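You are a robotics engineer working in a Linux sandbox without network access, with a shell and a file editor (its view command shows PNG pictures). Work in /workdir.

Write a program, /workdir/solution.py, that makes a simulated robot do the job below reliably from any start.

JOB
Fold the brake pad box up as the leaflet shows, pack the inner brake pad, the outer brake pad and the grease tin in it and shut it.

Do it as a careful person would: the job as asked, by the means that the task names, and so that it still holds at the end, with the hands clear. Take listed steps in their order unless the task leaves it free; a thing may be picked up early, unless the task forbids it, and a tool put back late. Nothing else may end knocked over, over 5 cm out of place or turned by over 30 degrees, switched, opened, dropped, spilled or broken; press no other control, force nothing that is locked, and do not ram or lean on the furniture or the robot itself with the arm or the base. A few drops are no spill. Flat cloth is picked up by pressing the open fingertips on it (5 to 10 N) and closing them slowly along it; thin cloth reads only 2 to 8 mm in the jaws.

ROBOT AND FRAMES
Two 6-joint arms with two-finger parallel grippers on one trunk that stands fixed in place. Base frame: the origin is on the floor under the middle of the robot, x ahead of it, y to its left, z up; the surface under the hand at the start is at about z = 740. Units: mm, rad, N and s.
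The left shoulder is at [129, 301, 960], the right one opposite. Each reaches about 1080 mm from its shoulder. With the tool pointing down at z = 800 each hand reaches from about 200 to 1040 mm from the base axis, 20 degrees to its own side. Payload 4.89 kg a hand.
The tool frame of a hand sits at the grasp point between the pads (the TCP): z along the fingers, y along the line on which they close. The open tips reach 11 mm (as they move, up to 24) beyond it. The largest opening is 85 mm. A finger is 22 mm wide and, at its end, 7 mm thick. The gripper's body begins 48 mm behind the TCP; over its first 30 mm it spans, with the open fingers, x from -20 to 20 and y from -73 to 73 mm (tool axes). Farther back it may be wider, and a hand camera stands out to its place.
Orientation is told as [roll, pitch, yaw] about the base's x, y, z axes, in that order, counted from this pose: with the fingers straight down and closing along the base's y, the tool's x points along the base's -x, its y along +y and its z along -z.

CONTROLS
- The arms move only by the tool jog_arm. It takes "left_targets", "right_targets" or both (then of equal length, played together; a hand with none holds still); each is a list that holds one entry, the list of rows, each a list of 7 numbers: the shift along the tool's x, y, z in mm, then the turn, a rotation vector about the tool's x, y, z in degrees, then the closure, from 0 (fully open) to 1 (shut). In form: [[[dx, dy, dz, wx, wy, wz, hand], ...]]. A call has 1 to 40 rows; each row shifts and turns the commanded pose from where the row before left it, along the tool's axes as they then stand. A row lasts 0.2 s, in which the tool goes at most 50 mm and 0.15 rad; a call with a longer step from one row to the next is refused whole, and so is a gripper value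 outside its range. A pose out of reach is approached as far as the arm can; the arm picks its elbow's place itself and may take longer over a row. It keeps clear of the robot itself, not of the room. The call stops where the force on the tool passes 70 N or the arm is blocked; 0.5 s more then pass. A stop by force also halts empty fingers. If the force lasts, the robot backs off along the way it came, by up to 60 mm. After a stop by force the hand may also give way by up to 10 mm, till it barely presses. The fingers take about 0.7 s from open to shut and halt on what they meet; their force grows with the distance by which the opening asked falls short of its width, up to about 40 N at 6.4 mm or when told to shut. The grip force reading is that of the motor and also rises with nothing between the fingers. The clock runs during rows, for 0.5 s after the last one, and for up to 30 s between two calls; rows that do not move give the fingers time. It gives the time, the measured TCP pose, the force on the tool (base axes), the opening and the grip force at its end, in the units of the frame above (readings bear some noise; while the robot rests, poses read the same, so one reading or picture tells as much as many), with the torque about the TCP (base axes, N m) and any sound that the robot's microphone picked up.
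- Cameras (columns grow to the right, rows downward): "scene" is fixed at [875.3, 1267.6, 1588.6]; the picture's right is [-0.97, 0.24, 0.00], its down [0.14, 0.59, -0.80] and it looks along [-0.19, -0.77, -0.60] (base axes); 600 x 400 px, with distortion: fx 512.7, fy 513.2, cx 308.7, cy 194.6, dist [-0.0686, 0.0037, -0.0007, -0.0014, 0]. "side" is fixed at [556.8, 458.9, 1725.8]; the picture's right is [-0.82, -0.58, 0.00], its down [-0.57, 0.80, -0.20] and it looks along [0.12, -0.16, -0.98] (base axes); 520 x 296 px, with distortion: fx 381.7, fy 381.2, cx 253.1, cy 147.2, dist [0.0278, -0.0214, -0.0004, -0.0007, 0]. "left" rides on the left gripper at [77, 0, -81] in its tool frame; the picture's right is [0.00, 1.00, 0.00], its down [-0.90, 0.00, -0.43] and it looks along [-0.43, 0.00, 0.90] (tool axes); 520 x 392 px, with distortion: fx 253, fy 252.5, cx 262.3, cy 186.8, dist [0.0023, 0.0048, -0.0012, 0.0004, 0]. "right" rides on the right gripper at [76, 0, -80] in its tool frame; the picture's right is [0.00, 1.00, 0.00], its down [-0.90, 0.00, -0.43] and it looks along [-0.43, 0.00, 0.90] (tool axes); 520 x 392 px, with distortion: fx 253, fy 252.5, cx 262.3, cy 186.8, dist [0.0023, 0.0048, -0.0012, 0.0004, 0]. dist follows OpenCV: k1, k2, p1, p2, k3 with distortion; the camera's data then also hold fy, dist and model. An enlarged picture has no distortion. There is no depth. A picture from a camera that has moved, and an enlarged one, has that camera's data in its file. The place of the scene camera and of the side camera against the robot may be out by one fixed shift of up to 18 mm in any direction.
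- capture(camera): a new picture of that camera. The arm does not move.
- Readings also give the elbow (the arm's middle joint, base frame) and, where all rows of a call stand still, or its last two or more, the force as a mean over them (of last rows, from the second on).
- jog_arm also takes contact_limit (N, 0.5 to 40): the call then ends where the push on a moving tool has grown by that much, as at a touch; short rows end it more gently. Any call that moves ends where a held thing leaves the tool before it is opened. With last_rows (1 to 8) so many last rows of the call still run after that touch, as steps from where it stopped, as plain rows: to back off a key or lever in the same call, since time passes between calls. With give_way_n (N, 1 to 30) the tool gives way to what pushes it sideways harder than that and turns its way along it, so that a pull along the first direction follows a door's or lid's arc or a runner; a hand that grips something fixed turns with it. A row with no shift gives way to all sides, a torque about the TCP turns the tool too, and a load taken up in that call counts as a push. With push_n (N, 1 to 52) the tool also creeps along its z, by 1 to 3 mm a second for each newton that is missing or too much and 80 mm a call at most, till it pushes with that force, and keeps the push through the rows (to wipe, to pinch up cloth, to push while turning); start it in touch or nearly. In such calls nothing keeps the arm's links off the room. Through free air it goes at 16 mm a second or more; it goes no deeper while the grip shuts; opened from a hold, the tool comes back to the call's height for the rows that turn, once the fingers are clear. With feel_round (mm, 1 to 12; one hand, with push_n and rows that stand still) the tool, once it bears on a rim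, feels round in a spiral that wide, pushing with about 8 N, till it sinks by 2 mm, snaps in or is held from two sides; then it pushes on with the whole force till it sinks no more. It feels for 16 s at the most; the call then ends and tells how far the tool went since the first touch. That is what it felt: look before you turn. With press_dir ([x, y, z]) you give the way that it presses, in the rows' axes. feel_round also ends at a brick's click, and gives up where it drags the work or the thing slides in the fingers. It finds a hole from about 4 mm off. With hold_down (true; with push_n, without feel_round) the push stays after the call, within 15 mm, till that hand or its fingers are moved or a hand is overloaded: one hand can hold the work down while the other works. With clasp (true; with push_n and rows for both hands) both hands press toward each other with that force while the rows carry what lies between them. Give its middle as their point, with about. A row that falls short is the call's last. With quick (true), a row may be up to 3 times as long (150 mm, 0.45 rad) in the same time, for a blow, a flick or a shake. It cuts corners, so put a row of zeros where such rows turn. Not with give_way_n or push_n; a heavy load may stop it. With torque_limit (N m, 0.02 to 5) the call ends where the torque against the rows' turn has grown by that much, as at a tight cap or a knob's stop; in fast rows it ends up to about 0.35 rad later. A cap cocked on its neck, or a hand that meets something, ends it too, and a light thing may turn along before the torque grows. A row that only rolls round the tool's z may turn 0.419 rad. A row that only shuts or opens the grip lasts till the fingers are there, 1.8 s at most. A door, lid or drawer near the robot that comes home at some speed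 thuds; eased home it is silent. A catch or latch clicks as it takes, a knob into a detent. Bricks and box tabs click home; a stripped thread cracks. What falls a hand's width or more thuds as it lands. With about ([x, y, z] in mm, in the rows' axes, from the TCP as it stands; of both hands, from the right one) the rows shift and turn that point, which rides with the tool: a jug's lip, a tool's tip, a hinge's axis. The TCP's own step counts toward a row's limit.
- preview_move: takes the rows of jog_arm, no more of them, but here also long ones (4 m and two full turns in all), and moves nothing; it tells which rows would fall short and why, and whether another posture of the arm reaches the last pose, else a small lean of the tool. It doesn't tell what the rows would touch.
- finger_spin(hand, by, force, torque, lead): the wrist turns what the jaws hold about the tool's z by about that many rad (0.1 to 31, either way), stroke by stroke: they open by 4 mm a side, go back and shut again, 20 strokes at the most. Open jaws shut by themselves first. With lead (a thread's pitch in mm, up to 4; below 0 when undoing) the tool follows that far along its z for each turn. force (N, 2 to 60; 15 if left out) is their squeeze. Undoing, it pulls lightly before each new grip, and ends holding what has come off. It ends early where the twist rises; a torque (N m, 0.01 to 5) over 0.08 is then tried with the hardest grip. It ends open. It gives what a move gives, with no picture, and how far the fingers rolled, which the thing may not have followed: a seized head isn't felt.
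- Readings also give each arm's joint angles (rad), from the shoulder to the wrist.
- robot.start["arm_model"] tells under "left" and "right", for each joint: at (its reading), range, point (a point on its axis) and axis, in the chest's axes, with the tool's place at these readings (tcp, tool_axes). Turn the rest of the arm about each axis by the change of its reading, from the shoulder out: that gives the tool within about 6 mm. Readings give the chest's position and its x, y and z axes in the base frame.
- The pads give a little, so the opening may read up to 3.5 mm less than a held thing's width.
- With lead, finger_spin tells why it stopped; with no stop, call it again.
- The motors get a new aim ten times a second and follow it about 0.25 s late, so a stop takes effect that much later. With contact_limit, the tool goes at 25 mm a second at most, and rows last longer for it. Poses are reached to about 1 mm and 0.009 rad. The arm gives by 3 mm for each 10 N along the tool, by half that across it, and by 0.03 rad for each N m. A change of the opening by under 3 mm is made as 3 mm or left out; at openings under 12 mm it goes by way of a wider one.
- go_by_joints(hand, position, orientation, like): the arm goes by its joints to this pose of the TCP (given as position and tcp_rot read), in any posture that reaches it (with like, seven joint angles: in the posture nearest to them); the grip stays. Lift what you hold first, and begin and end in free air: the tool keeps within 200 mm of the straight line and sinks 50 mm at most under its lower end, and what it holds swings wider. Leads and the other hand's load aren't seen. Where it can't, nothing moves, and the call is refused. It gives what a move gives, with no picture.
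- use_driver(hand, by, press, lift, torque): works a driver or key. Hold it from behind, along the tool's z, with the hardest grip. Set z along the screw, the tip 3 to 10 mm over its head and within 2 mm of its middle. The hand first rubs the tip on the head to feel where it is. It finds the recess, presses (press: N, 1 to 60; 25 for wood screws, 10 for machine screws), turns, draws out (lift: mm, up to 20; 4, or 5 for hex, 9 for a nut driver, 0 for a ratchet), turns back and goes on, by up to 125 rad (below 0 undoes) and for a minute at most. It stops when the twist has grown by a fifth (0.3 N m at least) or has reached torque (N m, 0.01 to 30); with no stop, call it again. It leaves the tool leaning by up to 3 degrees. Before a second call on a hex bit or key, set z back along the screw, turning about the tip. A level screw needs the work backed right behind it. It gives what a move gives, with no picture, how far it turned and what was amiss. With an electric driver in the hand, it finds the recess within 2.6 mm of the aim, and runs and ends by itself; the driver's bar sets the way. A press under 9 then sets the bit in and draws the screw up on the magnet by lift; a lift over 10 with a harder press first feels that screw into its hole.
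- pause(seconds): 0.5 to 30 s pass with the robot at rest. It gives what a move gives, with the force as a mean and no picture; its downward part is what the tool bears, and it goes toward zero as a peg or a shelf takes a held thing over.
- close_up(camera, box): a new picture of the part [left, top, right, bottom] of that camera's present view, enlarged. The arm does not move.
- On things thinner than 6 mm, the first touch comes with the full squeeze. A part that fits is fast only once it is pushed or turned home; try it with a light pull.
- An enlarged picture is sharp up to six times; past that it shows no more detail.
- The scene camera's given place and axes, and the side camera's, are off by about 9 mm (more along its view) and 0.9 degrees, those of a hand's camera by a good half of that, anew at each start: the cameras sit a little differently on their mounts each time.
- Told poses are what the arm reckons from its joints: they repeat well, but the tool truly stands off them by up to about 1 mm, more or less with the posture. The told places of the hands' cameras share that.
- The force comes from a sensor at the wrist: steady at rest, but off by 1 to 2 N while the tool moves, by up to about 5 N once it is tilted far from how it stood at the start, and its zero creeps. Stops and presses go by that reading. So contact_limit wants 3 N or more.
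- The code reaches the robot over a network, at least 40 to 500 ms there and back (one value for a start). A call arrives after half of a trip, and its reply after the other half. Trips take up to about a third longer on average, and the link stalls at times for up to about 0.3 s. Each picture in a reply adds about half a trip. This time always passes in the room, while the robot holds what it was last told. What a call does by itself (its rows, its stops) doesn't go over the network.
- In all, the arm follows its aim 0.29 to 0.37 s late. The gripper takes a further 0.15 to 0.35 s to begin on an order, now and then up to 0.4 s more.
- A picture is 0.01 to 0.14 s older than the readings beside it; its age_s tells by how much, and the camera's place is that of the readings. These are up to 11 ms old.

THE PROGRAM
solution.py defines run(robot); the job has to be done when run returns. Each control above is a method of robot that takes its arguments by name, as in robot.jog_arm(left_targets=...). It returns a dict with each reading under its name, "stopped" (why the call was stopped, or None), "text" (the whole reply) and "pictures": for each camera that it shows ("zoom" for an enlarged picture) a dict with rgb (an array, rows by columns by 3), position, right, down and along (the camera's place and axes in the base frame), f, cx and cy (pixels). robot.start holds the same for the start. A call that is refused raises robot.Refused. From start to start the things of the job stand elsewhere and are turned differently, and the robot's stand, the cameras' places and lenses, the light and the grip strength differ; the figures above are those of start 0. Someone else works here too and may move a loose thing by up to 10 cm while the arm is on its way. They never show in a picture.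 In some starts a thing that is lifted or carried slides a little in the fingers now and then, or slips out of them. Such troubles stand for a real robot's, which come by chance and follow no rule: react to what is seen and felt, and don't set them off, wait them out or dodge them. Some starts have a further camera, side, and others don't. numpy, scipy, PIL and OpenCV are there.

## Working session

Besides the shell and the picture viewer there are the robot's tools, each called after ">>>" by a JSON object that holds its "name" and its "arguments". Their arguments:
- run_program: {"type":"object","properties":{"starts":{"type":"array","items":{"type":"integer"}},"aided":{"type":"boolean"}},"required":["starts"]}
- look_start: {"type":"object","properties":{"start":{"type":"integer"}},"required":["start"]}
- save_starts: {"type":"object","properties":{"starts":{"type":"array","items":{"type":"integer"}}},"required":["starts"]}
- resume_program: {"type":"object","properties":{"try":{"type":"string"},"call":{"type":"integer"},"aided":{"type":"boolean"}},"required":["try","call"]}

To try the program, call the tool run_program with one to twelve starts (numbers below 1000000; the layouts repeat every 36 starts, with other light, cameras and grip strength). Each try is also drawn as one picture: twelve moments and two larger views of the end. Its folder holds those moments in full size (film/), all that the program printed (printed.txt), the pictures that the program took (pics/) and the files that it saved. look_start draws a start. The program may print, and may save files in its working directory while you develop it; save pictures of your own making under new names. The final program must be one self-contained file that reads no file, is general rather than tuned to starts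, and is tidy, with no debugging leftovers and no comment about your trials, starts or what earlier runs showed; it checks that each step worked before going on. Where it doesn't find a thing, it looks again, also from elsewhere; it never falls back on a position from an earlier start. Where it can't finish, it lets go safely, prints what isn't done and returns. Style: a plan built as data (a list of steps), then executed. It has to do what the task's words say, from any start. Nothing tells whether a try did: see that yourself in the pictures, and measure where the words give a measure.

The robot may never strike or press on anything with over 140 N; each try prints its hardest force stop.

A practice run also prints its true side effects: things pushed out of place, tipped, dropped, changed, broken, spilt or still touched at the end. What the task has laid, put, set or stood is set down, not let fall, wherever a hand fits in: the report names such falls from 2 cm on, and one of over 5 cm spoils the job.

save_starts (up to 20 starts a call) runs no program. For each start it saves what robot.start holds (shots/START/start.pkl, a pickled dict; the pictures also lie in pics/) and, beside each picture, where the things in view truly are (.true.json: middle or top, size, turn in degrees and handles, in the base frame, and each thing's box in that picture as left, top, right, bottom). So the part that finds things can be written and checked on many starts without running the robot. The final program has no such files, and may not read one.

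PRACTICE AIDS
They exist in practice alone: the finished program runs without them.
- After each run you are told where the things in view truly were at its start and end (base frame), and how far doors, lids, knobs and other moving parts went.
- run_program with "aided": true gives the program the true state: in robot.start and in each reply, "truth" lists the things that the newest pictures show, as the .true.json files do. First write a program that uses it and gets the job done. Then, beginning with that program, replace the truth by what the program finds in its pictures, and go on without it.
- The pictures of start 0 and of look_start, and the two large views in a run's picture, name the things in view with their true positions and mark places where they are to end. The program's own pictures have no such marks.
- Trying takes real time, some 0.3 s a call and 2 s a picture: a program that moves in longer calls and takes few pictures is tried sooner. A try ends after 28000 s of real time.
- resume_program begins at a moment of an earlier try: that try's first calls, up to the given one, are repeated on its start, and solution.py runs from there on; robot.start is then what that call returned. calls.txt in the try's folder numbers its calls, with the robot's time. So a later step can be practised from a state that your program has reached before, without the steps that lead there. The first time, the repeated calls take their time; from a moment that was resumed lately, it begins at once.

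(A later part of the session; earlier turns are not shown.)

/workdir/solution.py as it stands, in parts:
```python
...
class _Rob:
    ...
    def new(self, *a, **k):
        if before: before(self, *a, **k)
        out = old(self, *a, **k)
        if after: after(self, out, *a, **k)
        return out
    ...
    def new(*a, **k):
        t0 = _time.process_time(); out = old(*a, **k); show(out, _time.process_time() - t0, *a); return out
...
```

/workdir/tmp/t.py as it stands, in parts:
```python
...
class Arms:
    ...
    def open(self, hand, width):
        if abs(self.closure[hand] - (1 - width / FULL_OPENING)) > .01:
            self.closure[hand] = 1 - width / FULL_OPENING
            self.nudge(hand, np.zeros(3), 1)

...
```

```bash
cd /workdir; sed -n 290,335p src/g_job.py; cat src/f_arms.py
```

```text
        for step in PLAN:
            if step.fold and step.name not in self.done:
                choosers.append(Chooser(step.fold, angles))
                angles.update(step.leaves)
        return choosers

    def make_room(self):
        """Slide the box to where both hands reach all that is left to do, and clear the table around it."""
        room, choosers, slides = self.room, self.choosers(), 0
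        for _ in range(14):
            goal = work_place(room, choosers, 2 + 2 * slides, [0] if self.creased else range(-45, 46, 15))
            slid, turned = way_of_box(room.box, goal)
            card = card_points(room.angles)
            swept = np.concatenate([place.to_base(card[card[:, 2] < 25][::2]) for place in slid + turned])
            fingers = goal.to_base(footing(choosers))
            shift, turn = np.linalg.norm(goal.origin - room.box.origin), abs(wrap(goal.yaw - room.box.yaw))
            in_way = [name for name, thing in room.things.items()
                      if nearest(thing_balls(name, thing), fingers) < 43
                      or nearest(thing_balls(name, thing), swept) < (35 if shift or turn else 20)]
            if in_way:
                name = max(in_way, key=lambda name: best_grasp(room, name, room.things[name]))
                self.clear_away(name, np.concatenate([points + radius * heading(t) for t in range(0, 360, 60)
                                                      for points, radius in ((swept[::2], 25), (fingers, 34))]))
            elif shift or turn:
                self.slide_box(*((slid[:8], False) if shift > 30 or not turn else (turned, True)))
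                slides += shift < 175
            else:
                return
        raise Trouble("the box doesn't get to its place")

    def slide_box(self, places, turning):
        """The fingers creep on the card as they draw it, so they go farther than the box is to."""
        room, start, end = self.room, places[0], places[-1]
        beyond = start.moved(*(OVERDRAW * (end.origin - start.origin))[:2], OVERDRAW * (end.yaw - start.yaw))
        drawn = way_of_box(start, beyond)[turning]
        self.slide(box_presses(room, drawn, turning, self.packed), drawn, 30 if self.packed else 15)
        room.box = end
        self.look_at_box()

    def clear_away(self, name, keep_off):
        """Set a thing down off these points, unless it turns out to lie elsewhere."""
        was = self.room.things[name].origin
        self.look_at_thing(name)
        if np.linalg.norm(self.room.things[name].origin - was) < 30:
            self.draw_near(name)
            hand, grasp, pose = clearing(self.room, name, keep_off)


# ---------------------------------------------------------------- moving the arms

def steps_to(start, moves):
    """Poses, one for each row, that lead through (tip, R, step) on straight lines."""
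    poses, (p, R) = [], start
    for q, Q, step in moves:
        turn = turn_of(Q @ R.T)
        n = int(np.ceil(max(np.linalg.norm(q - p) / step, np.linalg.norm(turn) / ROW_TURN, 1) - 1e-6))
        poses += [(p + (q - p) * k, spin(turn * k) @ R) for k in np.arange(1, n + 1) / n]
        p, R = q, Q
    return poses


class Arms:
    """The two arms: what they were last told, what they read, and the rows that move them."""

    def __init__(self, robot):
        self.robot, self.reading = robot, robot.start
        self.aim = {hand: self.pose(hand) for hand in HANDS}
        self.closure = {hand: np.clip(1 - self.opening(hand) / FULL_OPENING, 0, 1) for hand in HANDS}
        self.zero = {hand: np.zeros(3) for hand in HANDS}
        self.clicks = 0

    def note(self, reading):
        self.reading = reading
        self.clicks += reading['text'].count('click')

    def pose(self, hand):
        R = Rotation.from_euler('xyz', self.reading[hand + '_tcp_rot']).as_matrix() @ TOOL_DOWN
        return self.reading[hand + '_position'] + TIP * R[:, 2], R

    def opening(self, hand):
        return self.reading[hand + '_grip_width']

    def push(self, hand):
        """The force that the hand puts on what it touches."""
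        return self.zero[hand] - self.reading[hand + '_contact_force']

    def posture(self, hand):
        return Posture(hand, *stack([self.pose(hand)]))

    def rows(self, hand, poses):
        rows, (tip, R) = [], self.aim[hand]
        for to, Q in poses:
            shift = (to - TIP * Q[:, 2] - tip + TIP * R[:, 2]) @ R
            rows.append([float(k) for k in (*shift, *turn_of(R.T @ Q), self.closure[hand])])
            tip, R = to, Q
        return rows

    def play(self, paths, limit=None):
        """Run the hands through their poses together; a touch harder than limit is trouble."""
        count = max(len(path) for path in paths.values())
        for i in range(0, count, 40):
            parts = {hand: (path + path[-1:] * count)[i:min(i + 40, count)] for hand, path in paths.items()}
            targets = {hand + '_targets': [self.rows(hand, part)] for hand, part in parts.items()}
            self.note(self.robot.jog_arm(**targets, **({'contact_limit': limit} if limit else {})))
            self.aim.update({hand: part[-1] for hand, part in parts.items()})
            astray = any(np.linalg.norm(self.pose(hand)[0] - self.aim[hand][0])
                         > 12 + .7 * np.linalg.norm(self.push(hand)) for hand in parts)
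            if self.reading['stopped'] or astray:
                self.aim = {hand: self.pose(hand) for hand in HANDS}
                raise Trouble(self.reading['stopped'] or 'an arm fell short of its aim')

    def go(self, hand, *moves, limit=None):
        self.play({hand: steps_to(self.aim[hand], moves)}, limit)

    def probe(self, hand, tip, R, limit):
        """Go slowly to a pose, or to the first touch on the way."""
        try:
            self.go(hand, (tip, R, 2.5), limit=limit)
        except Trouble:
            self.wait(.5)

    def nudge(self, hand, shift, step, limit=None):
        self.go(hand, (self.aim[hand][0] + shift, self.aim[hand][1], step), limit=limit)

    def open(self, hand, width):
        if abs(self.closure[hand] - (1 - width / FULL_OPENING)) > .01:
            self.closure[hand] = 1 - width / FULL_OPENING
            self.nudge(hand, np.zeros(3), 1)

    def wait(self, seconds):
        self.note(self.robot.pause(seconds=seconds))

    def true_up(self, hand):
        """In free air: take out what the moves so far left over, and zero the force."""
        wanted, self.aim[hand] = self.aim[hand], self.pose(hand)
        self.play({hand: steps_to(self.aim[hand], [(*wanted, 10)]) + [wanted] * 2})
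        self.zero[hand] = np.array(self.reading[hand + '_contact_force'], float)

    def settle(self, hand, push, along=None, rounds=3):
        """Creep till the hand pushes so, in all directions or along one; gives the shift of its aim."""
        start = self.aim[hand][0]
        for _ in range(rounds):
            give, missing = self.posture(hand).compliance(), push - self.push(hand)
            if along is not None:
                give, missing = along @ give @ along * np.eye(3), missing @ along * along
            if np.linalg.norm(missing) < 1 + np.linalg.norm(push) / 25:
                break
            self.nudge(hand, give @ missing, 4)
        return self.aim[hand][0] - start
```

```bash
cd /workdir; cat tmp/fuzz36.out | cut -c1-100 | head -40; grep -n -E '^\[ *(1[3-9]|2[0-9]|3[0-4]) ' runs/103_start73/log.txt | cut -c1-330; cat src/z_dev.py
```

```text
36 o>l96 MOVED:o g>l197 boxl:146/0 boxlr:0/-18 m12 boxl:76/0 SLIP:i ^70/10 | 971s cpu 153
37 o>l387 MOVED:o o>l322 boxl:208/0 boxl:120/0 m23 SLIP:i | 941s cpu 25
38 o>l279 g>l270 SLIP:g g>l181 MOVED:g g>l235 boxl:193/0 boxl:122/0 m13 padl:105/0 | 1027s cpu 115
39 boxl:34/0 m23 padl:101/0 ^70/29 SLIP:i MOVED:i padl:62/0 padl:81/0 | 1011s cpu 184
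40 boxl:140/0 m23 MOVED:i padl:34/0 | 915s cpu 21
41 boxlr:0/36 m23 padr:120/0 SLIP:i MOVED:i tinr:30/0 | 974s cpu 37
42 boxl:192/0 m23 padr:47/0 SLIP:g | 945s cpu 21
43 o>l165 boxl:204/0 m23 padl:105/0 MOVED:i padl:30/0 | 943s cpu 35
44 g>l136 SLIP:g boxl:154/0 boxlr:0/54 m18 | 915s cpu 40
45 g>r95 MOVED:g boxl:76/0 g>l109 SLIP:g boxlr:0/36 m23 padr:75/0 ^70/12 | 1009s cpu 40
46 g>r128 MOVED:g boxl:48/0 boxlr:0/36 m23 SLIP:o | 957s cpu 26
47 o>l255 SLIP:o g>l300 o>l201 boxl:201/0 boxl:183/0 boxl:48/0 boxlr:0/36 m22 MOVED:g | 1024s cpu 57
48 boxl:193/0 boxlr:0/-18 m23 padr:75/0 MOVED:i | 994s cpu 25
49 i>r135 SLIP:i o>r211 g>r223 boxl:208/0 boxl:129/0 m21 MOVED:o | 998s cpu 28
50 o>l157 MOVED:o o>l182 SLIP:o boxl:198/0 m22 padl:90/0 | 929s cpu 28
51 g>l91 boxl:54/0 boxl:129/0 g>l54 MOVED:g g>l85 boxlr:0/36 m18 padl:45/0 ^77/12 | 1000s cpu 64
52 g>l136 SLIP:g g>l105 padl:75/0 i>l0 MOVED:i boxl:205/0 boxl:136/0 m23 padl:15/0 | 1009s cpu 36
53 boxl:190/0 boxl:87/0 m23 padl:54/0 SLIP:o | 938s cpu 23
54 boxl:187/0 boxlr:0/-18 m23 MOVED:i | 926s cpu 24
55 boxl:187/0 m23 padl:75/0 MOVED:i padl:54/0 SLIP:o | 942s cpu 19
56 o>l215 MOVED:o g>l136 o>l270 boxl:208/0 boxl:102/0 m23 SLIP:o | 997s cpu 42
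57 o>l342 g>l295 MOVED:g boxl:195/0 boxl:204/0 m23 padl:45/0 SLIP:o | 1016s cpu 35
58 o>r229 SLIP:o o>r195 MOVED:o g>r54 boxl:99/0 boxl:72/0 boxl:24/0 m23 | 988s cpu 31
59 boxlr:0/18 m23 padr:225/0 MOVED:i SLIP:g | 962s cpu 21
60 o>l170 SLIP:o boxl:206/0 boxlr:0/18 m23 padl:76/0 | 942s cpu 36
61 o>l210 g>l165 boxl:200/0 boxl:193/0 m23 padl:30/0 MOVED:i padl:30/0 SLIP:i | 1016s cpu 34
62 o>l237 g>l117 SLIP:g boxl:154/0 m10 o>l64 g>l300 boxl:199/0 padl:75/0 MOVED:o | 1053s cpu 50
63 g>r95 boxl:122/0 boxlr:0/36 m23 padr:54/0 MOVED:i padr:62/0 SLIP:i padr:45/0 | 1057s cpu 34
64 boxl:144/0 boxl:24/0 m23 MOVED:i padr:34/0 | 974s cpu 23
65 boxl:87/0 m23 padl:142/0 MOVED:i padl:105/0 SLIP:g | 950s cpu 22
66 i>l315 MOVED:i i>l309 SLIP:i g>l318 boxl:203/0 boxl:76/0 m15 | 973s cpu 71
67 boxl:120/0 boxlr:0/18 m23 MOVED:i padr:30/0 | 963s cpu 24
68 o>l462 g>l450 MOVED:g g>l466 padl:30/0 i>l60 SLIP:i i>l34 boxl:202/0 boxl:202/0 boxl:54/0 m12 | 1
69 boxl:122/0 boxl:68/0 boxlr:0/54 m22 padl:109/0 SLIP:o | 989s cpu 48
70 g>l121 MOVED:g g>l54 SLIP:g boxl:190/0 boxl:87/0 m23 | 967s cpu 31
71 o>l75 MOVED:o o>l121 boxl:136/0 m22 padl:54/0 SLIP:g | 950s cpu 39
13:[13 26]      left 1 tip [-204.8   79.8   -1.4] aim [-204.5   79.7   -1. ] push [ 0.   0.5 -0.2] other [0.4 0.5 0.1] w 45
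14:[14 28]      left 4 tip [-204.6   79.9   28.3] aim [-204.5   79.7   29. ] push [-0.4  0.3  3.4] other [0.6 0.1 0. ] w 45
15:[15 30]      left 2 tip [-244.4   54.8   29. ] aim [-244.5   54.3   29. ] push [-0.2  0.4  2.7] other [-0.1  0.3  0. ] w 45
16:[16 31]      left 3 tip [-244.5   53.7   29.2] aim [-244.5   54.3   29. ] push [-0.9  0.1  2.7] other [0.3 0.5 0. ] w 45
17:[18 35] TROUBLE the outer brake pad meets something on its way down ['carry_out', 'do', 'make_room', 'clear_away', 'set_down', 'let_down']
18:[19 37]      left 8 tip [-244.9   54.2   85.1] aim [-244.8   53.4   85. ] push [0.4 0.  0. ] other [ 0.2  0.4 -0.1] w 41
19:[20 39]      left 2 tip [-216.9   89.3   29.1] aim [-216.5   89.2   29. ] push [ 1.   0.2 -0.1] other [ 0.1  0.7 -0.2] w 41
20:[21 40]      left 3 tip [-216.1   88.6   29. ] aim [-216.5   89.2   29. ] push [1.  0.2 0. ] other [ 0.4  0.6 -0.4] w 41
21:[23 44] TROUBLE the outer brake pad meets something on its way down ['carry_out', 'carry_out', 'recover', 'let_go', 'set_down', 'let_down']
22:[24 47]      left 8 tip [-216.4   89.7   85.4] aim [-216.    88.5   85. ] push [-0.2  0.   0.8] other [ 0.2  0.6 -0.1] w 41
23:[25 48]      left 2 tip [-216.6   89.    28.9] aim [-216.4   89.7   29. ] push [-0.5  0.  -0.3] other [0.3 0.3 0. ] w 41
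24:[26 50]      left 3 tip [-215.6   89.7   29. ] aim [-216.4   89.7   29. ] push [-0.   0.3  0. ] other [0.1 0.8 0.1] w 41
25:[28 54] TROUBLE the outer brake pad meets something on its way down ['carry_out', 'carry_out', 'recover', 'let_go', 'set_down', 'let_down']
26:[29 56]      left 8 tip [-215.9   90.4   84.4] aim [-215.8   89.5   85. ] push [-0.1 -0.   0.3] other [-0.   0.4  0.1] w 41
27:[30 58]      left 2 tip [-215.8   90.2   29.7] aim [-215.9   90.4   29. ] push [-0.3 -0.2 -0.1] other [-0.1  0.5  0.2] w 41
28:[31 59]      left 3 tip [-215.8   90.    28.4] aim [-215.9   90.4   29. ] push [-0.3 -0.2 -0.1] other [0.  0.6 0. ] w 41
29:[33 63] TROUBLE the outer brake pad meets something on its way down ['carry_out', 'carry_out', 'recover', 'let_go', 'set_down', 'let_down']
30:[34 65]      left 8 tip [-215.8   90.7   84.8] aim [-216.   90.   85.] push [0.3 0.  0.7] other [-0.1  0.5 -0.1] w 41


# ================================================================ DEV HOOK
import pickle as _pk, time as _time, traceback as _tb, base64 as _b64
np.set_printoptions(suppress=True, precision=1, linewidth=200)
_RESUME = None
_STOP = None
#@@
_N = {'left lid wing': 'left wing', 'right lid wing': 'right wing', 'lid flap': 'flap'}
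class _Rob:
    def __init__(s, robot):
        s.r = robot; s.start = robot.start; s.Refused = robot.Refused; s.n = 0; s.t = robot.start['t']; s.truth = {}; s.f = open('log.txt', 'w'); s.caps = 0
        s.note(robot.start)
    def log(s, *a): print(f'[{s.n} {s.t:.0f}]', *a, file=s.f, flush=True)
    def note(s, r):
        s.t = r.get('t', s.t); s.fresh = set()
        for t in r.get('truth') or []:
            k = t['name'].replace('brake pad box ', ''); k = _N.get(k, k); s.truth[k] = t; s.fresh.add(k)
        for l in r.get('text', '').split('\n'):
            if 'sound' in l.lower() or 'heard' in l.lower(): s.log('SOUND', l)
    def __getattr__(s, name):
        def call(**kw):
            try: r = getattr(s.r, name)(**kw)
            except s.Refused as e: s.n += 1; s.log('REFUSED', e); raise
            s.n += 1; s.note(r); return r
        return call
def _pl(p): return None if p is None else (p.origin.tolist(), float(p.yaw))
def _lp(p): return None if p is None else Place(np.array(p[0]), p[1])
def _state(j):
    r = j.room
    return dict(box=_pl(r.box), table=_pl(r.table), leaflet=_pl(r.leaflet), angles={k: float(v) for k, v in r.angles.items()}, things={k: _pl(v) for k, v in r.things.items()},
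                cams={k: (c.error.tolist(), None if c.table_colour is None else c.table_colour.tolist()) for k, c in j.cameras.items()}, creased=list(j.creased), named=list(j.named), packed=list(j.packed), done=list(j.done),
                aim={h: (j.arms.aim[h][0].tolist(), j.arms.aim[h][1].tolist()) for h in HANDS}, closure={h: float(v) for h, v in j.arms.closure.items()}, zero={h: v.tolist() for h, v in j.arms.zero.items()}, n=j.robot.n)
def _load(j, d):
    r = j.room; r.box, r.table, r.leaflet = _lp(d['box']), _lp(d['table']), _lp(d['leaflet']); r.angles = d['angles']; r.things = {k: _lp(v) for k, v in d['things'].items()}
    j.cameras = {}
    for k, (e, c) in d['cams'].items():
        j.cameras[k] = Camera(5, .5) if k in HANDS else Camera(12, .9); j.cameras[k].error = np.array(e); j.cameras[k].table_colour = None if c is None else np.array(c, np.float32)
    for h in HANDS: j.cameras[h].known = len(d['done']) > 2
    j.creased, j.named, j.packed, j.done = d['creased'], set(d['named']), d['packed'], d['done']
    j.arms.aim = {h: (np.array(a), np.array(b)) for h, (a, b) in d['aim'].items()}; j.arms.closure = d['closure']; j.arms.zero = {h: np.array(v) for h, v in d['zero'].items()}; j.robot.n = d['n']
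def _truebox(R):
    t = R.truth.get('brake pad box')
    if not t: return None
    return Place(vec(*t['centre'][:2], 740), t['yaw'])
def _cmp(j):
    R, r = j.robot, j.room; t = _truebox(R); s = f'box {r.box.origin[:2]} {r.box.yaw:.1f}'
    if t: s += f' err {t.to_local(r.box.origin)[:2]} {wrap(r.box.yaw - t.yaw):.1f}'
    return s + ' | ' + ' '.join(f"{''.join(w[0] for w in k.split()) if ' ' in k else k}={r.angles[k]:.0f}" + (f"/{R.truth[k]['now']:.0f}" + '?' * (k not in R.fresh) if k in R.truth else '') for k in PANELS
                                if k in j.creased or abs(R.truth.get(k, {}).get('now', 0)) > 3)
def _wrap(cls, name, after=None, before=None):
    old = getattr(cls, name)
    def new(self, *a, **k):
        if before: before(self, *a, **k)
        out = old(self, *a, **k)
        if after: after(self, out, *a, **k)
        return out
    setattr(cls, name, new)
def _cap(j, view, camera):
    R = j.robot; R.caps += 1; p = dict(view.picture); p['rgb'] = cv2.imencode('.png', p['rgb'])[1].tobytes()
    _pk.dump(dict(picture=p, camera=camera, state=_state(j), balls=[j.arms.posture(h).balls[0] for h in HANDS], truth={k: R.truth[k] for k in R.truth}, fresh=R.fresh, poses={h: j.arms.pose(h) for h in HANDS}), open(f'cap{R.n:03d}.pkl', 'wb'))
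_wrap(Job, 'capture', _cap)
_wrap(Job, 'see_box', lambda j, out, *a, **k: j.robot.log(f'see share {_LAST[0].share:.2f} moved {out:.1f}', _cmp(j)))
def _thing(j, out, name):
    p, t = j.room.things[name], j.robot.truth.get(name)
    j.robot.log('thing', name, p.origin, round(p.yaw, 1), *(['err', p.origin[:2] - t['centre'][:2], round((p.yaw - t['yaw'] + 90) % 180 - 90, 1)] if t else []))
_wrap(Job, 'look_at_thing', _thing)
_wrap(Job, 'slide', None, lambda j, c, places, f: j.robot.log('slide', list(c), f, places[0].origin[:2], round(places[0].yaw), '->', places[-1].origin[:2], round(places[-1].yaw)))
_JOB = [None]; _LAST = [None]
def _play(a, out, paths, limit=None):
    j = _JOB[0]; b = j.room.box
    for h in paths:
        tip = a.pose(h)[0]
        if b is not None and tip[2] < 870: j.robot.log('    ', h, len(paths[h]), 'tip', b.to_local(tip), 'aim', b.to_local(a.aim[h][0]), 'push', a.push(h) @ b.axes, 'other', a.push(OTHER[h]) @ b.axes, f'w {a.opening(h):.0f}')
_wrap(Arms, 'play', _play)
def _logged(name, show):
    old = globals()[name]
    def new(*a, **k):
        t0 = _time.process_time(); out = old(*a, **k); show(out, _time.process_time() - t0, *a); return out
    globals()[name] = new
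def _sb(out, dt, *a): _LAST[0] = out; (out.share < .8 or dt > 4) and _JOB[0].robot.log(f'  sight_box share {out.share:.2f} cpu {dt:.1f}')
_logged('sight_box', _sb)
_logged('sight_thing', lambda out, dt, v, s, p: _JOB[0].robot.log(f'  sight_thing {out[0].origin} {out[0].yaw:.1f} score {out[1]:.2f} from {p.origin} {p.yaw:.1f}'))
_logged('read_label', lambda out, dt, *a: _JOB[0].robot.log('  label', out))
_logged('work_place', lambda out, dt, *a: _JOB[0].robot.log('  work_place', out, f'cpu {dt:.1f}'))
_init = Trouble.__init__
def _tr(self, *a):
    _init(self, *a); j = _JOB[0]
    if not j or 'changed by as much' in a[0] and 'probe' in [f.name for f in _tb.extract_stack()]: return
    j.robot.log('TROUBLE', a[0][:70], [f.name for f in _tb.extract_stack()[-7:-1] if f.name != 'new'])
    if 'fell short' in a[0] or 'stopped in' in a[0]:
        P = {h: j.arms.posture(h) for h in HANDS}
        j.robot.log('   why', [l[:200] for l in j.arms.reading['text'].split('\n') if ':' not in l[:28] and 'joints allow' not in l][:3], 'gap', between(P['left'].balls, P['right'].balls).round())
        for h in HANDS: j.robot.log('   ', h, 'at', j.arms.pose(h)[0], 'local', j.room.box and j.room.box.to_local(j.arms.pose(h)[0]), 'z', j.arms.pose(h)[1][:, 2].round(2).tolist(), 'roll', P[h].roll.round(), 'slack', P[h].slack.round(), 'push', j.arms.push(h))
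Trouble.__init__ = _tr
_jobinit = Job.__init__
def _ji(self, robot):
    _jobinit(self, robot); _JOB[0] = self
    if _RESUME: _load(self, _RESUME)
Job.__init__ = _ji
_carry = carry_out
class _Stop(Exception): pass
def carry_out(job, step):
    if step.name in job.done:
        job.done.remove(step.name); job.done.sort(key=[s.name for s in PLAN].index); return None
    i = [s.name for s in PLAN].index(step.name); R = job.robot
    if _STOP is not None and i > _STOP: raise _Stop
    _pk.dump(_state(job), open(f'state{i:02d}.pkl', 'wb')); R.log('=====', i, step.name)
    def do(job):
        try: _do(job)
        except Trouble: raise
        except Exception: R.log('BUG', _tb.format_exc()); print('BUG', _tb.format_exc()[-500:]); raise
    _do = step.do
    out = _carry(job, step._replace(do=do))
    if i == 0 and job.room.table: R.log('table', job.room.table, 'leaflet', job.room.leaflet, job.room.things, _cmp(job))
    if i == 2: R.log('cams', {h: job.cameras[h].error for h in HANDS}, _cmp(job))
    return out
_run = run
def run(robot):
    R = _Rob(robot)
    try: _run(R)
    except _Stop: pass
    except Exception: R.log(_tb.format_exc()); print(_tb.format_exc()[-900:])
    R.log('END cpu', round(_time.process_time()))
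```

```bash
cd /workdir; grep -n -E '^(PAD|TIN|SOLIDS|BERTHS|CARRY_HEIGHT|CROSS_HEIGHT|GRASP_OPENING|TIP)\b' -A2 src/*.py | cut -c1-200; cat runs/103_start73/printed.txt | cut -c1-200 | head -30; ls runs/103_start73/film
```

```text
src/a_base.py:23:TIP = 24.
src/a_base.py-24-FINGER = 11.
src/a_base.py-25-FULL_OPENING = 85.2
--
src/b_box.py:111:PAD = {'lining': slab(both_halves([(34, -21), (43, -8), (43, 8), (34, 21)]), 0, THING_HEIGHT),
src/b_box.py-112-       'lugs': slab(both_halves([(54, -7), (54, 7)]), 0, 6)}
src/b_box.py:113:TIN = {'lid': slab([23 * heading(t)[:2] for t in range(0, 360, 15)], 0, THING_HEIGHT)}
src/b_box.py-114-INNER, OUTER, GREASE = 'inner brake pad', 'outer brake pad', 'grease tin'
src/b_box.py:115:SOLIDS = {INNER: PAD, OUTER: PAD, GREASE: TIN}
--
src/e_plan.py:428:BERTHS = {INNER: (vec(-49, 3, CARD), X), OUTER: (vec(49, 3, CARD), X), GREASE: (vec(0, 3, CARD), Y)}
src/e_plan.py:429:GRASP_OPENING, CARRY_HEIGHT, CROSS_HEIGHT = 62, 30, 58
src/e_plan.py-430-OPEN_FINGERS = np.array([(0, s * y, -z) for s in (-1, 1) for y, z in ((36, 12), (38, 32), (46, 56))], float)
src/e_plan.py-431-DOORSTEPS = raised([(-160, -20), (160, -20), (0, -160), (-160, -110), (160, -110)], 0)
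slide the blank within reach: the outer brake pad meets something on its way down
slide the blank within reach: the outer brake pad meets something on its way down
slide the blank within reach: the outer brake pad meets something on its way down
slide the blank within reach: the outer brake pad meets something on its way down
slide the blank within reach: the outer brake pad meets something on its way down
slide the blank within reach: the outer brake pad meets something on its way down
slide the blank within reach: the outer brake pad meets something on its way down
slide the blank within reach: the outer brake pad meets something on its way down
Not done: slide the blank within reach; learn how the hands' cameras sit; fold up the left side; fold up the right side; fold in the left ears; fold in the right ears; fold up the front wall and roll 
00_0s.png
01_8s.png
02_24s.png
03_29s.png
04_40s.png
05_52s.png
06_63s.png
07_75s.png
08_86s.png
09_91s.png
10_103s.png
11_110s.png
```

```bash
cd /workdir; cat src/e_plan.py
```

```text
# ---------------------------------------------------------------- the room

def thing_balls(name, place):
    """Centres of balls of radius 25 that cover a pad or the tin."""
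    return place.to_base(np.array([(x, 0, 5) for x in ((-32, 0, 32) if SOLIDS[name] is PAD else (0,))]))


def nearest(points, others):
    """Least distance from each set of points to the others."""
    return cKDTree(others).query(points)[0].min(-1)


class Room:
    """What is known of the workplace, and how far an arm keeps from everything in it."""

    def __init__(self):
        self.table = self.leaflet = self.box = None
        self.angles, self.things = dict(FLAT), {}

    def from_leaflet(self, points):
        if self.leaflet is None:
            return points[..., 2] - TABLE_Z - LEAFLET_HEIGHT
        x, y, z = np.moveaxis(self.leaflet.to_local(points), -1, 0)
        face = unit(vec(-LEAFLET_HEIGHT, LEAFLET_RIDGE))
        before = np.maximum.reduce([face[0] * y + face[1] * z, y - LEAFLET_DEPTH, z - LEAFLET_HEIGHT])
        return np.hypot(np.maximum(before, 0), np.maximum(abs(x) - LEAFLET_HALF, 0))

    def from_wall(self, points):
        """The table's edge behind the leaflet counts as a wall."""
        if self.leaflet is None:
            return np.full(points.shape[:-1], np.inf)
        back = self.leaflet.axes[:, 1] @ self.table.axes[:, :2]
        i = np.argmax(abs(back))
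        return TABLE_HALF[i] - np.sign(back[i]) * self.table.to_local(points)[..., i]

    def from_table_edge(self, points):
        return (TABLE_HALF - abs(self.table.to_local(points)[..., :2])).min(-1)

    def loose(self, but=()):
        return np.concatenate([np.zeros((1, 3))] + [thing_balls(*thing) for thing in self.things.items()
                                                    if thing[0] not in but])

    def card(self, above=-1):
        """Points on the box's card, but for those that lie lower than above."""
        if self.box is None:
            return np.zeros((1, 3))
        points = card_points(self.angles)
        return np.concatenate([np.zeros((1, 3)), self.box.to_base(points[points[:, 2] > above])])

    def margin(self, hand, tips, Rs, but=()):
        """For each pose how many mm the arm has to spare, and the balls that cover it."""
        arm = Posture(hand, tips, Rs)
        around = np.minimum(self.from_leaflet(arm.balls), self.from_wall(arm.balls)) - RADII - 10
        stand = np.maximum(arm.balls[..., 0] - 150, arm.balls[..., 2] - 820) - RADII
        things = self.loose(but)
        low = gaps(arm.balls[:, :12], RADII[:12], things, np.full(len(things), 25.))
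        return np.minimum.reduce([arm.slack, around.min(1), stand.min(1), 2 * low + 16]), arm.balls


def between(balls, others):
    """Gap from each of several arms to all of the other arm's poses."""
    return gaps(balls, RADII, others.reshape(-1, 3), np.tile(RADII, len(others)))


def alone(hand, balls):
    """The margin that an arm has from the other one at its rest."""
    return between(balls, RESTING[OTHER[hand]]) - 15


def from_card(balls, card):
    """Gap from the gripper and the wrist of each of several arms to the card."""
    low = balls[:, :len(GRIPPER) + 5]
    return gaps(low, RADII[:low.shape[1]], card, np.zeros(len(card)))


# ---------------------------------------------------------------- routes and viewpoints

REST = {'left': (vec(380, 450, 1080), tool(-X)), 'right': (vec(380, -370, 1080), tool(-X))}
RESTING = {hand: Posture(hand, *stack([REST[hand]])).balls for hand in HANDS}
ROW_SHIFT, ROW_TURN = 45, 7.5


def unwound(hand, pose):
    """A hand's axes as a lean and a heading that runs on through the wrist's range."""
    arm, R = Posture(hand, *stack([pose])), pose[1]
    axis = np.cross(-Z, R[:, 2])
    lean = axis / max(np.linalg.norm(axis), 1e-9) * np.degrees(np.arctan2(np.linalg.norm(axis), -R[2, 2]))
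    about = arm.pan[0] + 180 - arm.roll[0]
    return np.append(lean, about + wrap(bearing(spin(-lean) @ R[:, 0]) - about))


def routes(hand, start, goal, winding):
    """Ways between two poses, as lists of poses: up, across at some height, and down."""
    def over(pose, height):
        tip = pose[0] + max(height - pose[0][2], 0) * Z
        arm = Posture(hand, *stack([(tip, pose[1])]))
        inward = unit((arm.shoulder[0] - tip) * (1, 1, 0))
        return tip + inward * np.clip((25 - arm.slack[0]) / 2, 0, (tip[2] - pose[0][2]) / 2)
    first, last, chance = unwound(hand, start), unwound(hand, goal), np.random.default_rng(0)
    for height in (0, 70, 130, 210, 290, 360):
        up, down = over(start, TABLE_Z + height), over(goal, TABLE_Z + height)
        middle = (up + down) / 2
        aside = np.cross(unit(down - up + 1e-3), Z)
        bends = [(k * (REST[hand][0] - middle) * (1, 1, 0), .5) for k in (0, .3, .6, 1)]
        bends += [(k * aside, .5) for k in (130, -130, 260, -260)]
        bends += [(chance.normal(size=3) * (130, 130, min(height / 3, 40)), chance.random(4)) for _ in range(40 * winding)]
        for bend, share in bends:
            stops = [(start[0], first), (up, first), (middle + bend, first + (last - first) * share),
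                     (down, last), (goal[0], last)]
            poses = []
            for (p, a), (q, b) in zip(stops, stops[1:]):
                n = int(np.ceil(max(np.linalg.norm(q - p) / ROW_SHIFT, np.linalg.norm(b - a) / ROW_TURN) - 1e-6))
                poses += [(p + (q - p) * k, spin((a + (b - a) * k)[:3]) @ tool(heading((a + (b - a) * k)[3])))
                          for k in np.arange(1, n + 1) / max(n, 1)]
            if min(tip[2] for tip, _ in poses or [goal]) >= min(start[0][2], goal[0][2]) - 1:
                yield poses or [goal]


def fall_risk(poses):
    """A thing may slip from the jaws, so it is carried low."""
    return sum(max(tip[2] - TABLE_Z - 40, 0) for tip, _ in poses) / 3


def plan_route(room, hand, start, goal, other, carried=None, winding=False):
    """(effort, poses) for the easiest way that keeps clear of everything; poses is None if there is none.

    other are the other arm's balls. The card is given a wide berth, of which a part can be spared in need.
    """
    card, leeway = room.card(6), (0, 16, 0, 10, 0) if carried else (0, 44, 0)

    def margins(poses, between_them=(1 / 3, 2 / 3)):
        tips, Rs = stack(poses)
        spare, balls = room.margin(hand, tips, Rs, [carried])
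        before = np.concatenate([balls[:1], balls[:-1]])
        free = 2 * np.min([from_card(balls + k * (before - balls), card) for k in (0, *between_them)], 0)
        if not carried:
            return np.array([spare, free - 50, between(balls, other[None]) - 10])
        load = np.array([thing_balls(carried, Place(tip + 12 * Z, bearing(R[:, 0]))) for tip, R in poses])
        return np.array([spare, free - 36, between(balls, other[None]) - 10,
                         2 * nearest(load, card) - 70, room.from_table_edge(tips) - 25])

    def tightness(poses):
        """An end may lie closer to something than is wanted; the way has to get clear from there."""
        tips, spare = stack(poses)[0], margins(poses)
        away = np.linalg.norm(tips - tips[[0, -1], None], axis=-1)
        lack = (np.minimum((ends[..., None] + away / 10).min(1), 2) - 2 - spare).max(1).clip(0)
        return np.inf if (lack > leeway).any() else (np.maximum(20 - spare.min(0), 0) ** 2).sum() / 40 + 60 * lack.sum()
    ends, best = margins([start, goal], ()), (np.inf, None)
    if ends[2, 1] < -8:
        return best
    ways = [(len(poses) + (fall_risk(poses) if carried else 0), poses)
            for poses in routes(hand, start, goal, winding or bool(carried))]
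    for effort, poses in sorted(ways, key=lambda way: way[0]):
        if effort < best[0]:
            best = min(best, (effort + tightness([start] + poses), poses), key=lambda way: way[0])
    return best


def side_step(room, hand, start, other):
    """A short straight way that takes a hand as far as can be from the other arm."""
    shifts = np.array([70 * unit(vec(*way)) for way in itertools.product((-1, 0, 1), repeat=3) if any(way)])
    tips = (start[0] + np.linspace(0, 1, 5)[:, None, None] * shifts).reshape(-1, 3)
    spare, balls = room.margin(hand, tips, np.tile(start[1], (len(tips), 1, 1)))
    spare = np.minimum(spare, 2 * from_card(balls, room.card())).reshape(5, -1)
    gap = between(balls, other[None]).reshape(5, -1)
    clear = (spare.min(0) >= np.minimum(spare[0], 5) - 1) & (gap.min(0) >= gap[0] - 1)
    if not clear.any():
        return None
    return [(tip, start[1]) for tip in tips.reshape(5, -1, 3)[1:, np.argmax(np.where(clear, gap[-1], -np.inf))]]


LEANS = [(X, 0)] + [(heading(to), lean) for lean in (15, 30, 45) for to in range(0, 360, 45)]
LOOK_AXES = np.array([tool(heading(yaw), *lean) for lean in LEANS for yaw in range(0, 360, 30)])
CAMERA_AT = vec(77, 0, -105)
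CAMERA_AXES = np.array([(0, -.9, -.43), (1, 0, 0), (0, -.43, .9)])
SIGHT = unit(vec(-.19, 0, .98))


def viewpoints(room, hand, points, others, distance, cost):
    """(score, pose) for the poses from which a hand's camera best sees the points.

    cost(eyes, Rs) adds to their price; others are the other arm's balls, now and to come.
    """
    Rs = np.tile(LOOK_AXES, (3, 1, 1))
    far = np.repeat(distance * vec(1, 1.2, 1.5), len(LOOK_AXES))
    eyes = (points.min(0) + points.max(0)) / 2 - far[:, None] * (Rs @ SIGHT)
    tips = eyes - Rs @ CAMERA_AT
    spare, balls = room.margin(hand, tips, Rs)
    spare = np.minimum.reduce([spare, between(balls, others) - 25, from_card(balls, room.card()) - 25])
    keep = spare > 12
    if not keep.any():
        return []
    Rs, far, eyes, tips, spare = Rs[keep], far[keep], eyes[keep], tips[keep], spare[keep]
    rays = points - eyes[:, None]
    x, y, z = np.moveaxis(rays @ Rs @ CAMERA_AXES, -1, 0)
    inside = (abs(x) < .95 * z) & (y > -.68 * z) & (y < .13 * z)
    to_balls = others[0] - eyes[:, None]
    along = np.clip(rays @ to_balls.transpose(0, 2, 1) / (rays ** 2).sum(-1, keepdims=True), 0, 1)
    apart = (to_balls ** 2).sum(-1)[:, None] - along ** 2 * (rays ** 2).sum(-1, keepdims=True)
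    seen = inside & (apart > (RADII + 5) ** 2).all(-1)
    score = 100 * seen.mean(1) + np.minimum(spare, 30) / 2 - 40 * far / distance - cost(eyes, Rs)
    return [(score[i], (tips[i], Rs[i])) for i in np.argsort(-score)[:60:3]]


def angle_to(Rs, R):
    return np.degrees(np.arccos(np.clip(((Rs * R).sum((-1, -2)) - 1) / 2, -1, 1)))


def slant(rays, direction):
    return np.degrees(np.arccos(np.clip(rays @ unit(direction) / np.linalg.norm(rays, axis=-1), -1, 1)))


# ---------------------------------------------------------------- choosing hands and places

def moves_of(actions):
    parts = [sum(action.stages, action.moves) + action.rest if isinstance(action, Lift)
             else getattr(action, 'moves', [action]) for action in actions]
    return [move for part in parts for move in part if isinstance(move, Move)]


def key_poses(moves, spacing=35):
    """A thinned list of poses that stands for the moves, with the way in and out from above."""
    kept = [(moves[0].tip + 50 * Z, moves[0].R), (moves[-1].tip + 50 * Z, moves[-1].R)]
    extremes = [pick(moves, key=lambda move: move.tip[i]) for i in range(2) for pick in (min, max)]
    for apart, some in ((5, extremes), (spacing, moves)):
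        for move in some:
            if min(np.linalg.norm(move.tip - tip) for tip, _ in kept) > apart:
                kept.append(move[:2])
    return stack(kept)


PRESS_AXES = [(tool(heading(to + twist), heading(to), lean), lean / 6 + (twist > 0))
              for lean in (12, 21, 30) for to in range(0, 360, 45) for twist in (0, 45, 90, 180, 270, 315)]
ENOUGH = 25


def cramped(hand, tip):
    """A small price for working close to the shoulder, where the arm is at its stiffest."""
    return max(400 - np.linalg.norm((tip - SHOULDER[hand])[:2]), 0) / 12


class Chooser:
    """The ways to make one fold from these angles: which hand works, and how the other holds."""

    def __init__(self, fold_, angles):
        self.ways = []
        card = np.concatenate([card_points({**angles, **stage}) for stage in [{}] + fold_.stages])
        card = np.concatenate([-100 * Z[None], card[card[:, 2] > 8]])
        tips, Rs = stack([resting_on(vec(x, y, CARD), R) for x, y in fold_.spots for R, _ in PRESS_AXES])
        cost = np.tile([cost for _, cost in PRESS_AXES], len(fold_.spots))
        balls, radii = gripper_balls(tips, Rs), GRIPPER[:, 3]
        free = from_card(balls, card)
        for R in fold_.facings:
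            actions = fold_.actions(R, angles)
            poses = key_poses(moves_of(actions))
            worker = gripper_balls(*poses).reshape(-1, 3)
            room = np.minimum(3 * free, gaps(balls, radii, worker, np.tile(radii, len(poses[0]))) + 8)
            keep = np.flatnonzero(room > 5)
            keep = keep[np.argsort(cost[keep] - np.minimum(room[keep], ENOUGH), kind='stable')]
            self.ways.append((actions, poses, tips[keep], Rs[keep], cost[keep], room[keep]))

    def best(self, room, place, but=(), tried=()):
        """(margin, working hand, its actions, the holding hand's pose in the box frame)

        Of ways with about the same margin, one that hasn't been tried is taken.
        """
        best, top = (-np.inf, None, None, None), -np.inf
        for (actions, poses, tips, Rs, cost, free), hand in itertools.product(self.ways, HANDS):
            spare, worker = room.margin(hand, *place.pose(poses), but)
            limit = min(spare.min(), ENOUGH)
            cost = (cost + 8 * min(tried.count((hand, tuple(actions[0].R[:, 0]))), 2)
                    + cramped(hand, place.to_base(actions[0].tip)))
            if limit - 2 <= top:
                continue
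            held, holder = room.margin(OTHER[hand], *place.pose((tips, Rs)), but)
            bound = np.minimum(np.minimum(held, free), limit)
            order = np.argsort(cost - bound, kind='stable')
            for i in range(0, len(order), 24):
                some = order[i:i + 24]
                if bound[some[0]] - cost[some[0]] <= top:
                    break
                margin = np.minimum(bound[some], between(holder[some], worker))
                k = np.argmax(margin - cost[some])
                if margin[k] - cost[some[k]] > top:
                    top, best = margin[k] - cost[some[k]], (margin[k], hand, actions, (tips[some[k]], Rs[some[k]]))
        return best


class Shutter:
    """The two ways to share out the shutting between the hands."""
    swing = key_poses([LID_WAIT] + LID_SWING + LID_TUCK)
    tuck = key_poses([FLAP_WAIT] + BACKSTOP + FLAP_TUCK)
    ways = [(None, swing), (None, tuck)]

    def best(self, room, place, but=(), tried=()):
        """(margin, the hand that swings the lid)"""
        margins = []
        for hand in HANDS:
            a, swinger = room.margin(hand, *place.pose(self.swing), but)
            b, tucker = room.margin(OTHER[hand], *place.pose(self.tuck), but)
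            margins.append((min(a.min(), b.min(), between(swinger, tucker).min() + 5, ENOUGH), hand))
        return max(margins)


def footing(choosers):
    """The points of the box frame at which fingers work low over the table."""
    tips = np.concatenate([way[1][0] for chooser in choosers for way in chooser.ways])
    return tips[tips[:, 2] < 30]


def way_of_box(start, goal):
    """Places that the box passes: it slides, then it turns."""
    shift, turn = goal.origin - start.origin, wrap(goal.yaw - start.yaw)
    slid = [start.moved(*(k * shift)[:2]) for k in np.linspace(0, 1, int(np.linalg.norm(shift) / 25) + 2)]
    return slid, [slid[-1].moved(0, 0, k * turn) for k in np.linspace(0, 1, int(abs(turn) / 5) + 2)]


def on_table(room, place, choosers):
    """How far the box, and the fingers that bear on the table, keep from its edges."""
    tips = np.concatenate([footing(choosers), raised(PANELS['floor'].outline, 0)])
    return room.from_table_edge(place.to_base(tips[tips[:, 2] < 13])).min() + 10


def work_place(room, choosers, effort, turns):
    """The nearest place for the box at which all these steps are in easy reach.

    The box stays where it is unless another place gives more margin than the effort of a move.
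    """
    card, order = card_points(room.angles)[::3], list(choosers)
    options = sorted((np.hypot(dx, dy) / 70 + (turn != 0) * (3 + abs(turn) / 20) + effort * any((dx, dy, turn)),
                      dx, dy, turn)
                     for dx, dy in itertools.product(range(-560, 561, 20), repeat=2) for turn in turns)
    best, top = room.box, -np.inf
    for cost, *change in options:
        if ENOUGH - cost <= top:
            break
        place = room.box.moved(*change)
        if max(np.linalg.norm((place.origin - shoulder)[:2]) for shoulder in SHOULDER.values()) > 960:
            continue
        margin = min(on_table(room, place, choosers) - 5, room.from_leaflet(place.to_base(card)).min() - 15, ENOUGH)
        if margin - cost <= max(top, -10) or min(room.from_leaflet(passed.to_base(card)).min()
                                                 for passed in way_of_box(room.box, place)[1]) < 15:
            continue
        for chooser in list(order):
            margin = min(margin, chooser.best(room, place, SOLIDS)[0])
            if margin - cost <= top:
                order.insert(0, order.pop(order.index(chooser)))
                break
        else:
            best, top = place, margin - cost
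    return best


SLIDE_AXES = [(tool(heading(to + twist), heading(to), lean), lean / 5 + (twist > 0))
              for lean in (8, 20, 30, 40) for to in range(0, 360, 30) for twist in (0, 90, 180, 270)]


def presses(room, hand, spots, places, but, card):
    """Ways for a hand to press on one of the spots all along the places, the best first.

    Each is (margin less cost, spot, tool axes, the arm's balls).
    """
    ways = [(spot, R, cost) for spot in spots for R, cost in SLIDE_AXES]
    margin, arms = ENOUGH, []
    for i, lift in ((0, 50), (0, 28), (0, 0), (len(places) // 2, 0), (-1, 0)):
        place = places[i]
        tips, Rs = stack([resting_on(place.to_base(spot) + lift * Z, R) for spot, R, _ in ways])
        spare, balls = room.margin(hand, tips, Rs, but)
        margin = np.minimum.reduce([spare.clip(None, margin), 3 * from_card(balls, card(place)), alone(hand, balls),
                                    room.from_table_edge(tips) - 10])
        arms.append(balls)
    arms = np.stack(arms, 1)
    return sorted([(margin[i] - cost, spot, R, arms[i]) for i, (spot, R, cost) in enumerate(ways) if margin[i] > 3],
                  key=lambda way: -way[0])


def box_presses(room, places, turning, packed):
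    """{hand: (spot, tool axes)} for sliding the box with one hand, or for turning the flat blank with two."""
    standing = card_points(room.angles)
    standing = np.concatenate([-100 * Z[None], standing[standing[:, 2] > 8]])
    spots = [(0, 47), (0, -43)] if packed else [(0, 0), (0, 47), (0, -43)]
    if turning:
        spots = [(s * x, e * y) for s in (-1, 1) for e in (-1, 1) for x, y in ((60, 45), (112, 92))] + [(0, 200)]
    ways = {hand: presses(room, hand, raised(spots, CARD), places, SOLIDS, lambda place: place.to_base(standing))
            for hand in HANDS}
    if turning:
        found = [(min(a[0], b[0]) + np.linalg.norm(a[1] - b[1]) / 20, {'left': a[1:3], 'right': b[1:3]})
                 for a, b in itertools.product(ways['left'][::6][:40], ways['right'][::6][:40])
                 if np.linalg.norm(a[1] - b[1]) > 140 and between(a[3], b[3]).min() > 15]
    else:
        found = [(way[0], {hand: way[1:3]}) for hand in HANDS for way in ways[hand][:1]]
    if not found:
        raise Trouble('the box is out of reach for sliding')
    return max(found, key=lambda way: way[0])[1]


def free_ground(room, name, balls):
    """How far a thing, given by its balls at each of some places, lies from all else on the table."""
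    return np.minimum.reduce([nearest(balls, room.card()) - 25, nearest(balls, room.loose([name])) - 50,
                              room.from_leaflet(balls).min(1) - 32, room.from_table_edge(balls).min(1) - 40])


SHIFTS = raised(sorted(itertools.product(range(-750, 751, 15), repeat=2), key=lambda shift: np.hypot(*shift)), 0)


def thing_slide(room, name):
    """(contacts, places) for the shortest slide that brings a thing to where a hand can grasp it."""
    thing, standing = room.things[name], room.card(8)
    balls = thing_balls(name, thing)
    shifts = SHIFTS[free_ground(room, name, balls + SHIFTS[:, None]) > 6]
    least = min(free_ground(room, name, balls[None])[0] - 3, 4)
    for slack, wanted, apart in ((0, 18, 75), (0, 18, 0), (12, 8, 0)):
        passable = (shift for shift in shifts[nearest(balls + shifts[:, None], standing) > apart]
                    if free_ground(room, name, balls + np.linspace(0, 1, 16)[:, None, None] * shift).min() > least - slack)
        good = (shift for shift in passable if best_grasp(room, name, thing.moved(*shift[:2])) > wanted)
        for shift in itertools.islice(good, 30):
            places = way_of_box(thing, thing.moved(*shift[:2]))[0]
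            found = [(way[0], {hand: way[1:3]}) for hand in HANDS
                     for way in presses(room, hand, [THING_HEIGHT * Z], places, [name], lambda _: standing)[:1]]
            if found:
                return max(found, key=lambda way: way[0])[1], places
    raise Trouble(f'there is no way to slide the {name}')


# Where each thing goes in the box, and the direction across which the jaws then hold it.
BERTHS = {INNER: (vec(-49, 3, CARD), X), OUTER: (vec(49, 3, CARD), X), GREASE: (vec(0, 3, CARD), Y)}
GRASP_OPENING, CARRY_HEIGHT, CROSS_HEIGHT = 62, 30, 58
OPEN_FINGERS = np.array([(0, s * y, -z) for s in (-1, 1) for y, z in ((36, 12), (38, 32), (46, 56))], float)
DOORSTEPS = raised([(-160, -20), (160, -20), (0, -160), (-160, -110), (160, -110)], 0)


def grasp_margins(room, name, hand, tips, Rs):
    """How many mm a hand has to spare in these poses round a thing, with its fingers open."""
    spare, balls = room.margin(hand, tips, Rs, [name])
    above, balls_above = room.margin(hand, tips + 45 * Z, Rs, [name])
    fingers = tips[:, None] + OPEN_FINGERS @ Rs.transpose(0, 2, 1)
    return np.minimum.reduce([spare, above, alone(hand, balls_above), 3 * from_card(balls, room.card(8)),
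                              3 * (nearest(fingers, room.loose([name])) - 30), 3 * (nearest(fingers, room.card()) - 9)])


def grasps(room, name, thing, hand):
    """(margins, tips, tool axes) for the ways in which a hand can take a thing across its width."""
    tips, Rs = stack([(thing.origin - Z, tool(heading(thing.yaw + turn)))
                      for turn in range(0, 360, 180 if SOLIDS[name] is PAD else 30)])
    return np.minimum(grasp_margins(room, name, hand, tips, Rs), ENOUGH), tips, Rs


def best_grasp(room, name, thing):
    return max(grasps(room, name, thing, hand)[0].max() for hand in HANDS)


def parkings(room, name, hand, grasp, keep_off):
    """(worth, pose) for setting down a thing held in this grasp, near by but off these points; the best first."""
    ways = []
    for turn in (0, -45, 45, -90, 90):
        place = Place(grasp[0] * (1, 1, 0) + TABLE_Z * Z, bearing(grasp[1][:, 0]) + turn)
        balls = thing_balls(name, place) + SHIFTS[:, None]
        free = np.minimum(free_ground(room, name, balls), nearest(balls, keep_off) - 10)
        shifts, free = SHIFTS[free > 15][::2], free[free > 15][::2]
        if len(shifts):
            tips, Rs = place.origin - Z + shifts, np.tile(tool(heading(place.yaw)), (len(shifts), 1, 1))
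            margin = np.minimum(grasp_margins(room, name, hand, tips, Rs), free).clip(None, 1.6 * ENOUGH)
            worth, sector = margin - np.linalg.norm(shifts, axis=1) / 25 - abs(turn) / 30, bearing(shifts.T) // 60
            chosen = [np.argmax(np.where(sector == k, worth, -np.inf)) for k in np.unique(sector)]
            ways += [(worth[i], (tips[i], Rs[i])) for i in chosen if margin[i] > 0]
    return sorted(ways, key=lambda way: -way[0])


def lifted(pose):
    return pose[0] + CARRY_HEIGHT * Z, pose[1]


def best_carry(room, name, ways):
    """The best of ways (worth, hand, grasp, where to, and more) to carry a thing, once their routes count too."""
    best = (-np.inf, None)
    for worth, hand, grasp, goal, *more in sorted(ways, key=lambda way: -way[0])[:16]:
        if worth > best[0]:
            effort = plan_route(room, hand, lifted(grasp), lifted(goal), RESTING[OTHER[hand]][0], name)[0]
            best = max(best, (worth - effort / 8, (hand, grasp, goal, *more)), key=lambda way: way[0])
    if best[1] is None:
        raise Trouble(f'no hand can carry the {name} to where it should go')
    return best[1]


def clearing(room, name, keep_off):
    """(hand, grasp, where to set it down) for taking a thing off these points."""
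    return best_carry(room, name, [
        (worth + 2 * margin, hand, (tip, R), pose) for hand in HANDS
        for margin, tip, R in sorted(zip(*grasps(room, name, room.things[name], hand)), key=lambda way: -way[0])[:2]
        if margin > 0 for worth, pose in parkings(room, name, hand, (tip, R), keep_off)[:6]])


def packing(room, name):
    """(hand, grasp, the pose beside the box that a thing is carried to, its pose in the box's frame)"""
    (berth, across), ways = BERTHS[name], []
    options = {hand: grasps(room, name, room.things[name], hand) for hand in HANDS}
    for (hand, (spare, tips, Rs)), side, step in itertools.product(options.items(), (-1, 1), DOORSTEPS):
        R = tool(side * np.cross(across, Z))
        poses = [room.box.pose((tip, R)) for tip in (step + CARRY_HEIGHT * Z, berth + CROSS_HEIGHT * Z, berth)]
        there, balls = room.margin(hand, *stack(poses), SOLIDS)
        margin = np.minimum(spare, min(there.min(), alone(hand, balls).min(), room.from_table_edge(poses[0][0]) - 5))
        worth = margin - angle_to(Rs, poses[0][1]) / 40 - np.linalg.norm(poses[0][0] - tips, axis=1) / 50
        ways += [(worth[i], hand, (tips[i], Rs[i]), room.box.pose((step, R)), (berth, R))
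                 for i in np.argsort(-worth)[:3] if margin[i] > 0]
    return best_carry(room, name, ways)
```

```bash
cd /workdir; python -c "
from PIL import Image
import glob
fs=sorted(glob.glob('runs/103_start73/film/*.png'))
print([Image.open(f).size for f in fs[:2]])
ims=[Image.open(fs[i]) for i in (3,4,5,11)]
w,h=ims[0].size
o=Image.new('RGB',(2*w,2*h))
for i,m in enumerate(ims): o.paste(m.resize((w,h)),((i%2)*w,(i//2)*h))
o.save('tmp/v.png')
"; sed -n 95,125p src/b_box.py
```

```text
[(640, 400), (640, 400)]

def slab(outline, low, high):
    return np.concatenate([raised(outline, low), raised(outline, high)])


def placed(parts, place, angles=None):
    """The points of each slab in the base frame; angles are those of the box's creases."""
    if angles is None:
        return [place.to_base(points) for points in parts.values()]
    return [place.to_base(parts[name] @ R.T + t) for name, (R, t) in fold(angles).items()]


THING_HEIGHT = 18.
BOX = {name: slab(panel.outline, 0, CARD) for name, panel in PANELS.items()}
RIMS = {name: np.stack([raised(points, 0), raised(points, CARD), raised(points + along, 0)], 1)
        for name, panel in PANELS.items() for points, along in [rim(panel.outline, 7)]}
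PAD = {'lining': slab(both_halves([(34, -21), (43, -8), (43, 8), (34, 21)]), 0, THING_HEIGHT),
       'lugs': slab(both_halves([(54, -7), (54, 7)]), 0, 6)}
TIN = {'lid': slab([23 * heading(t)[:2] for t in range(0, 360, 15)], 0, THING_HEIGHT)}
INNER, OUTER, GREASE = 'inner brake pad', 'outer brake pad', 'grease tin'
SOLIDS = {INNER: PAD, OUTER: PAD, GREASE: TIN}
```

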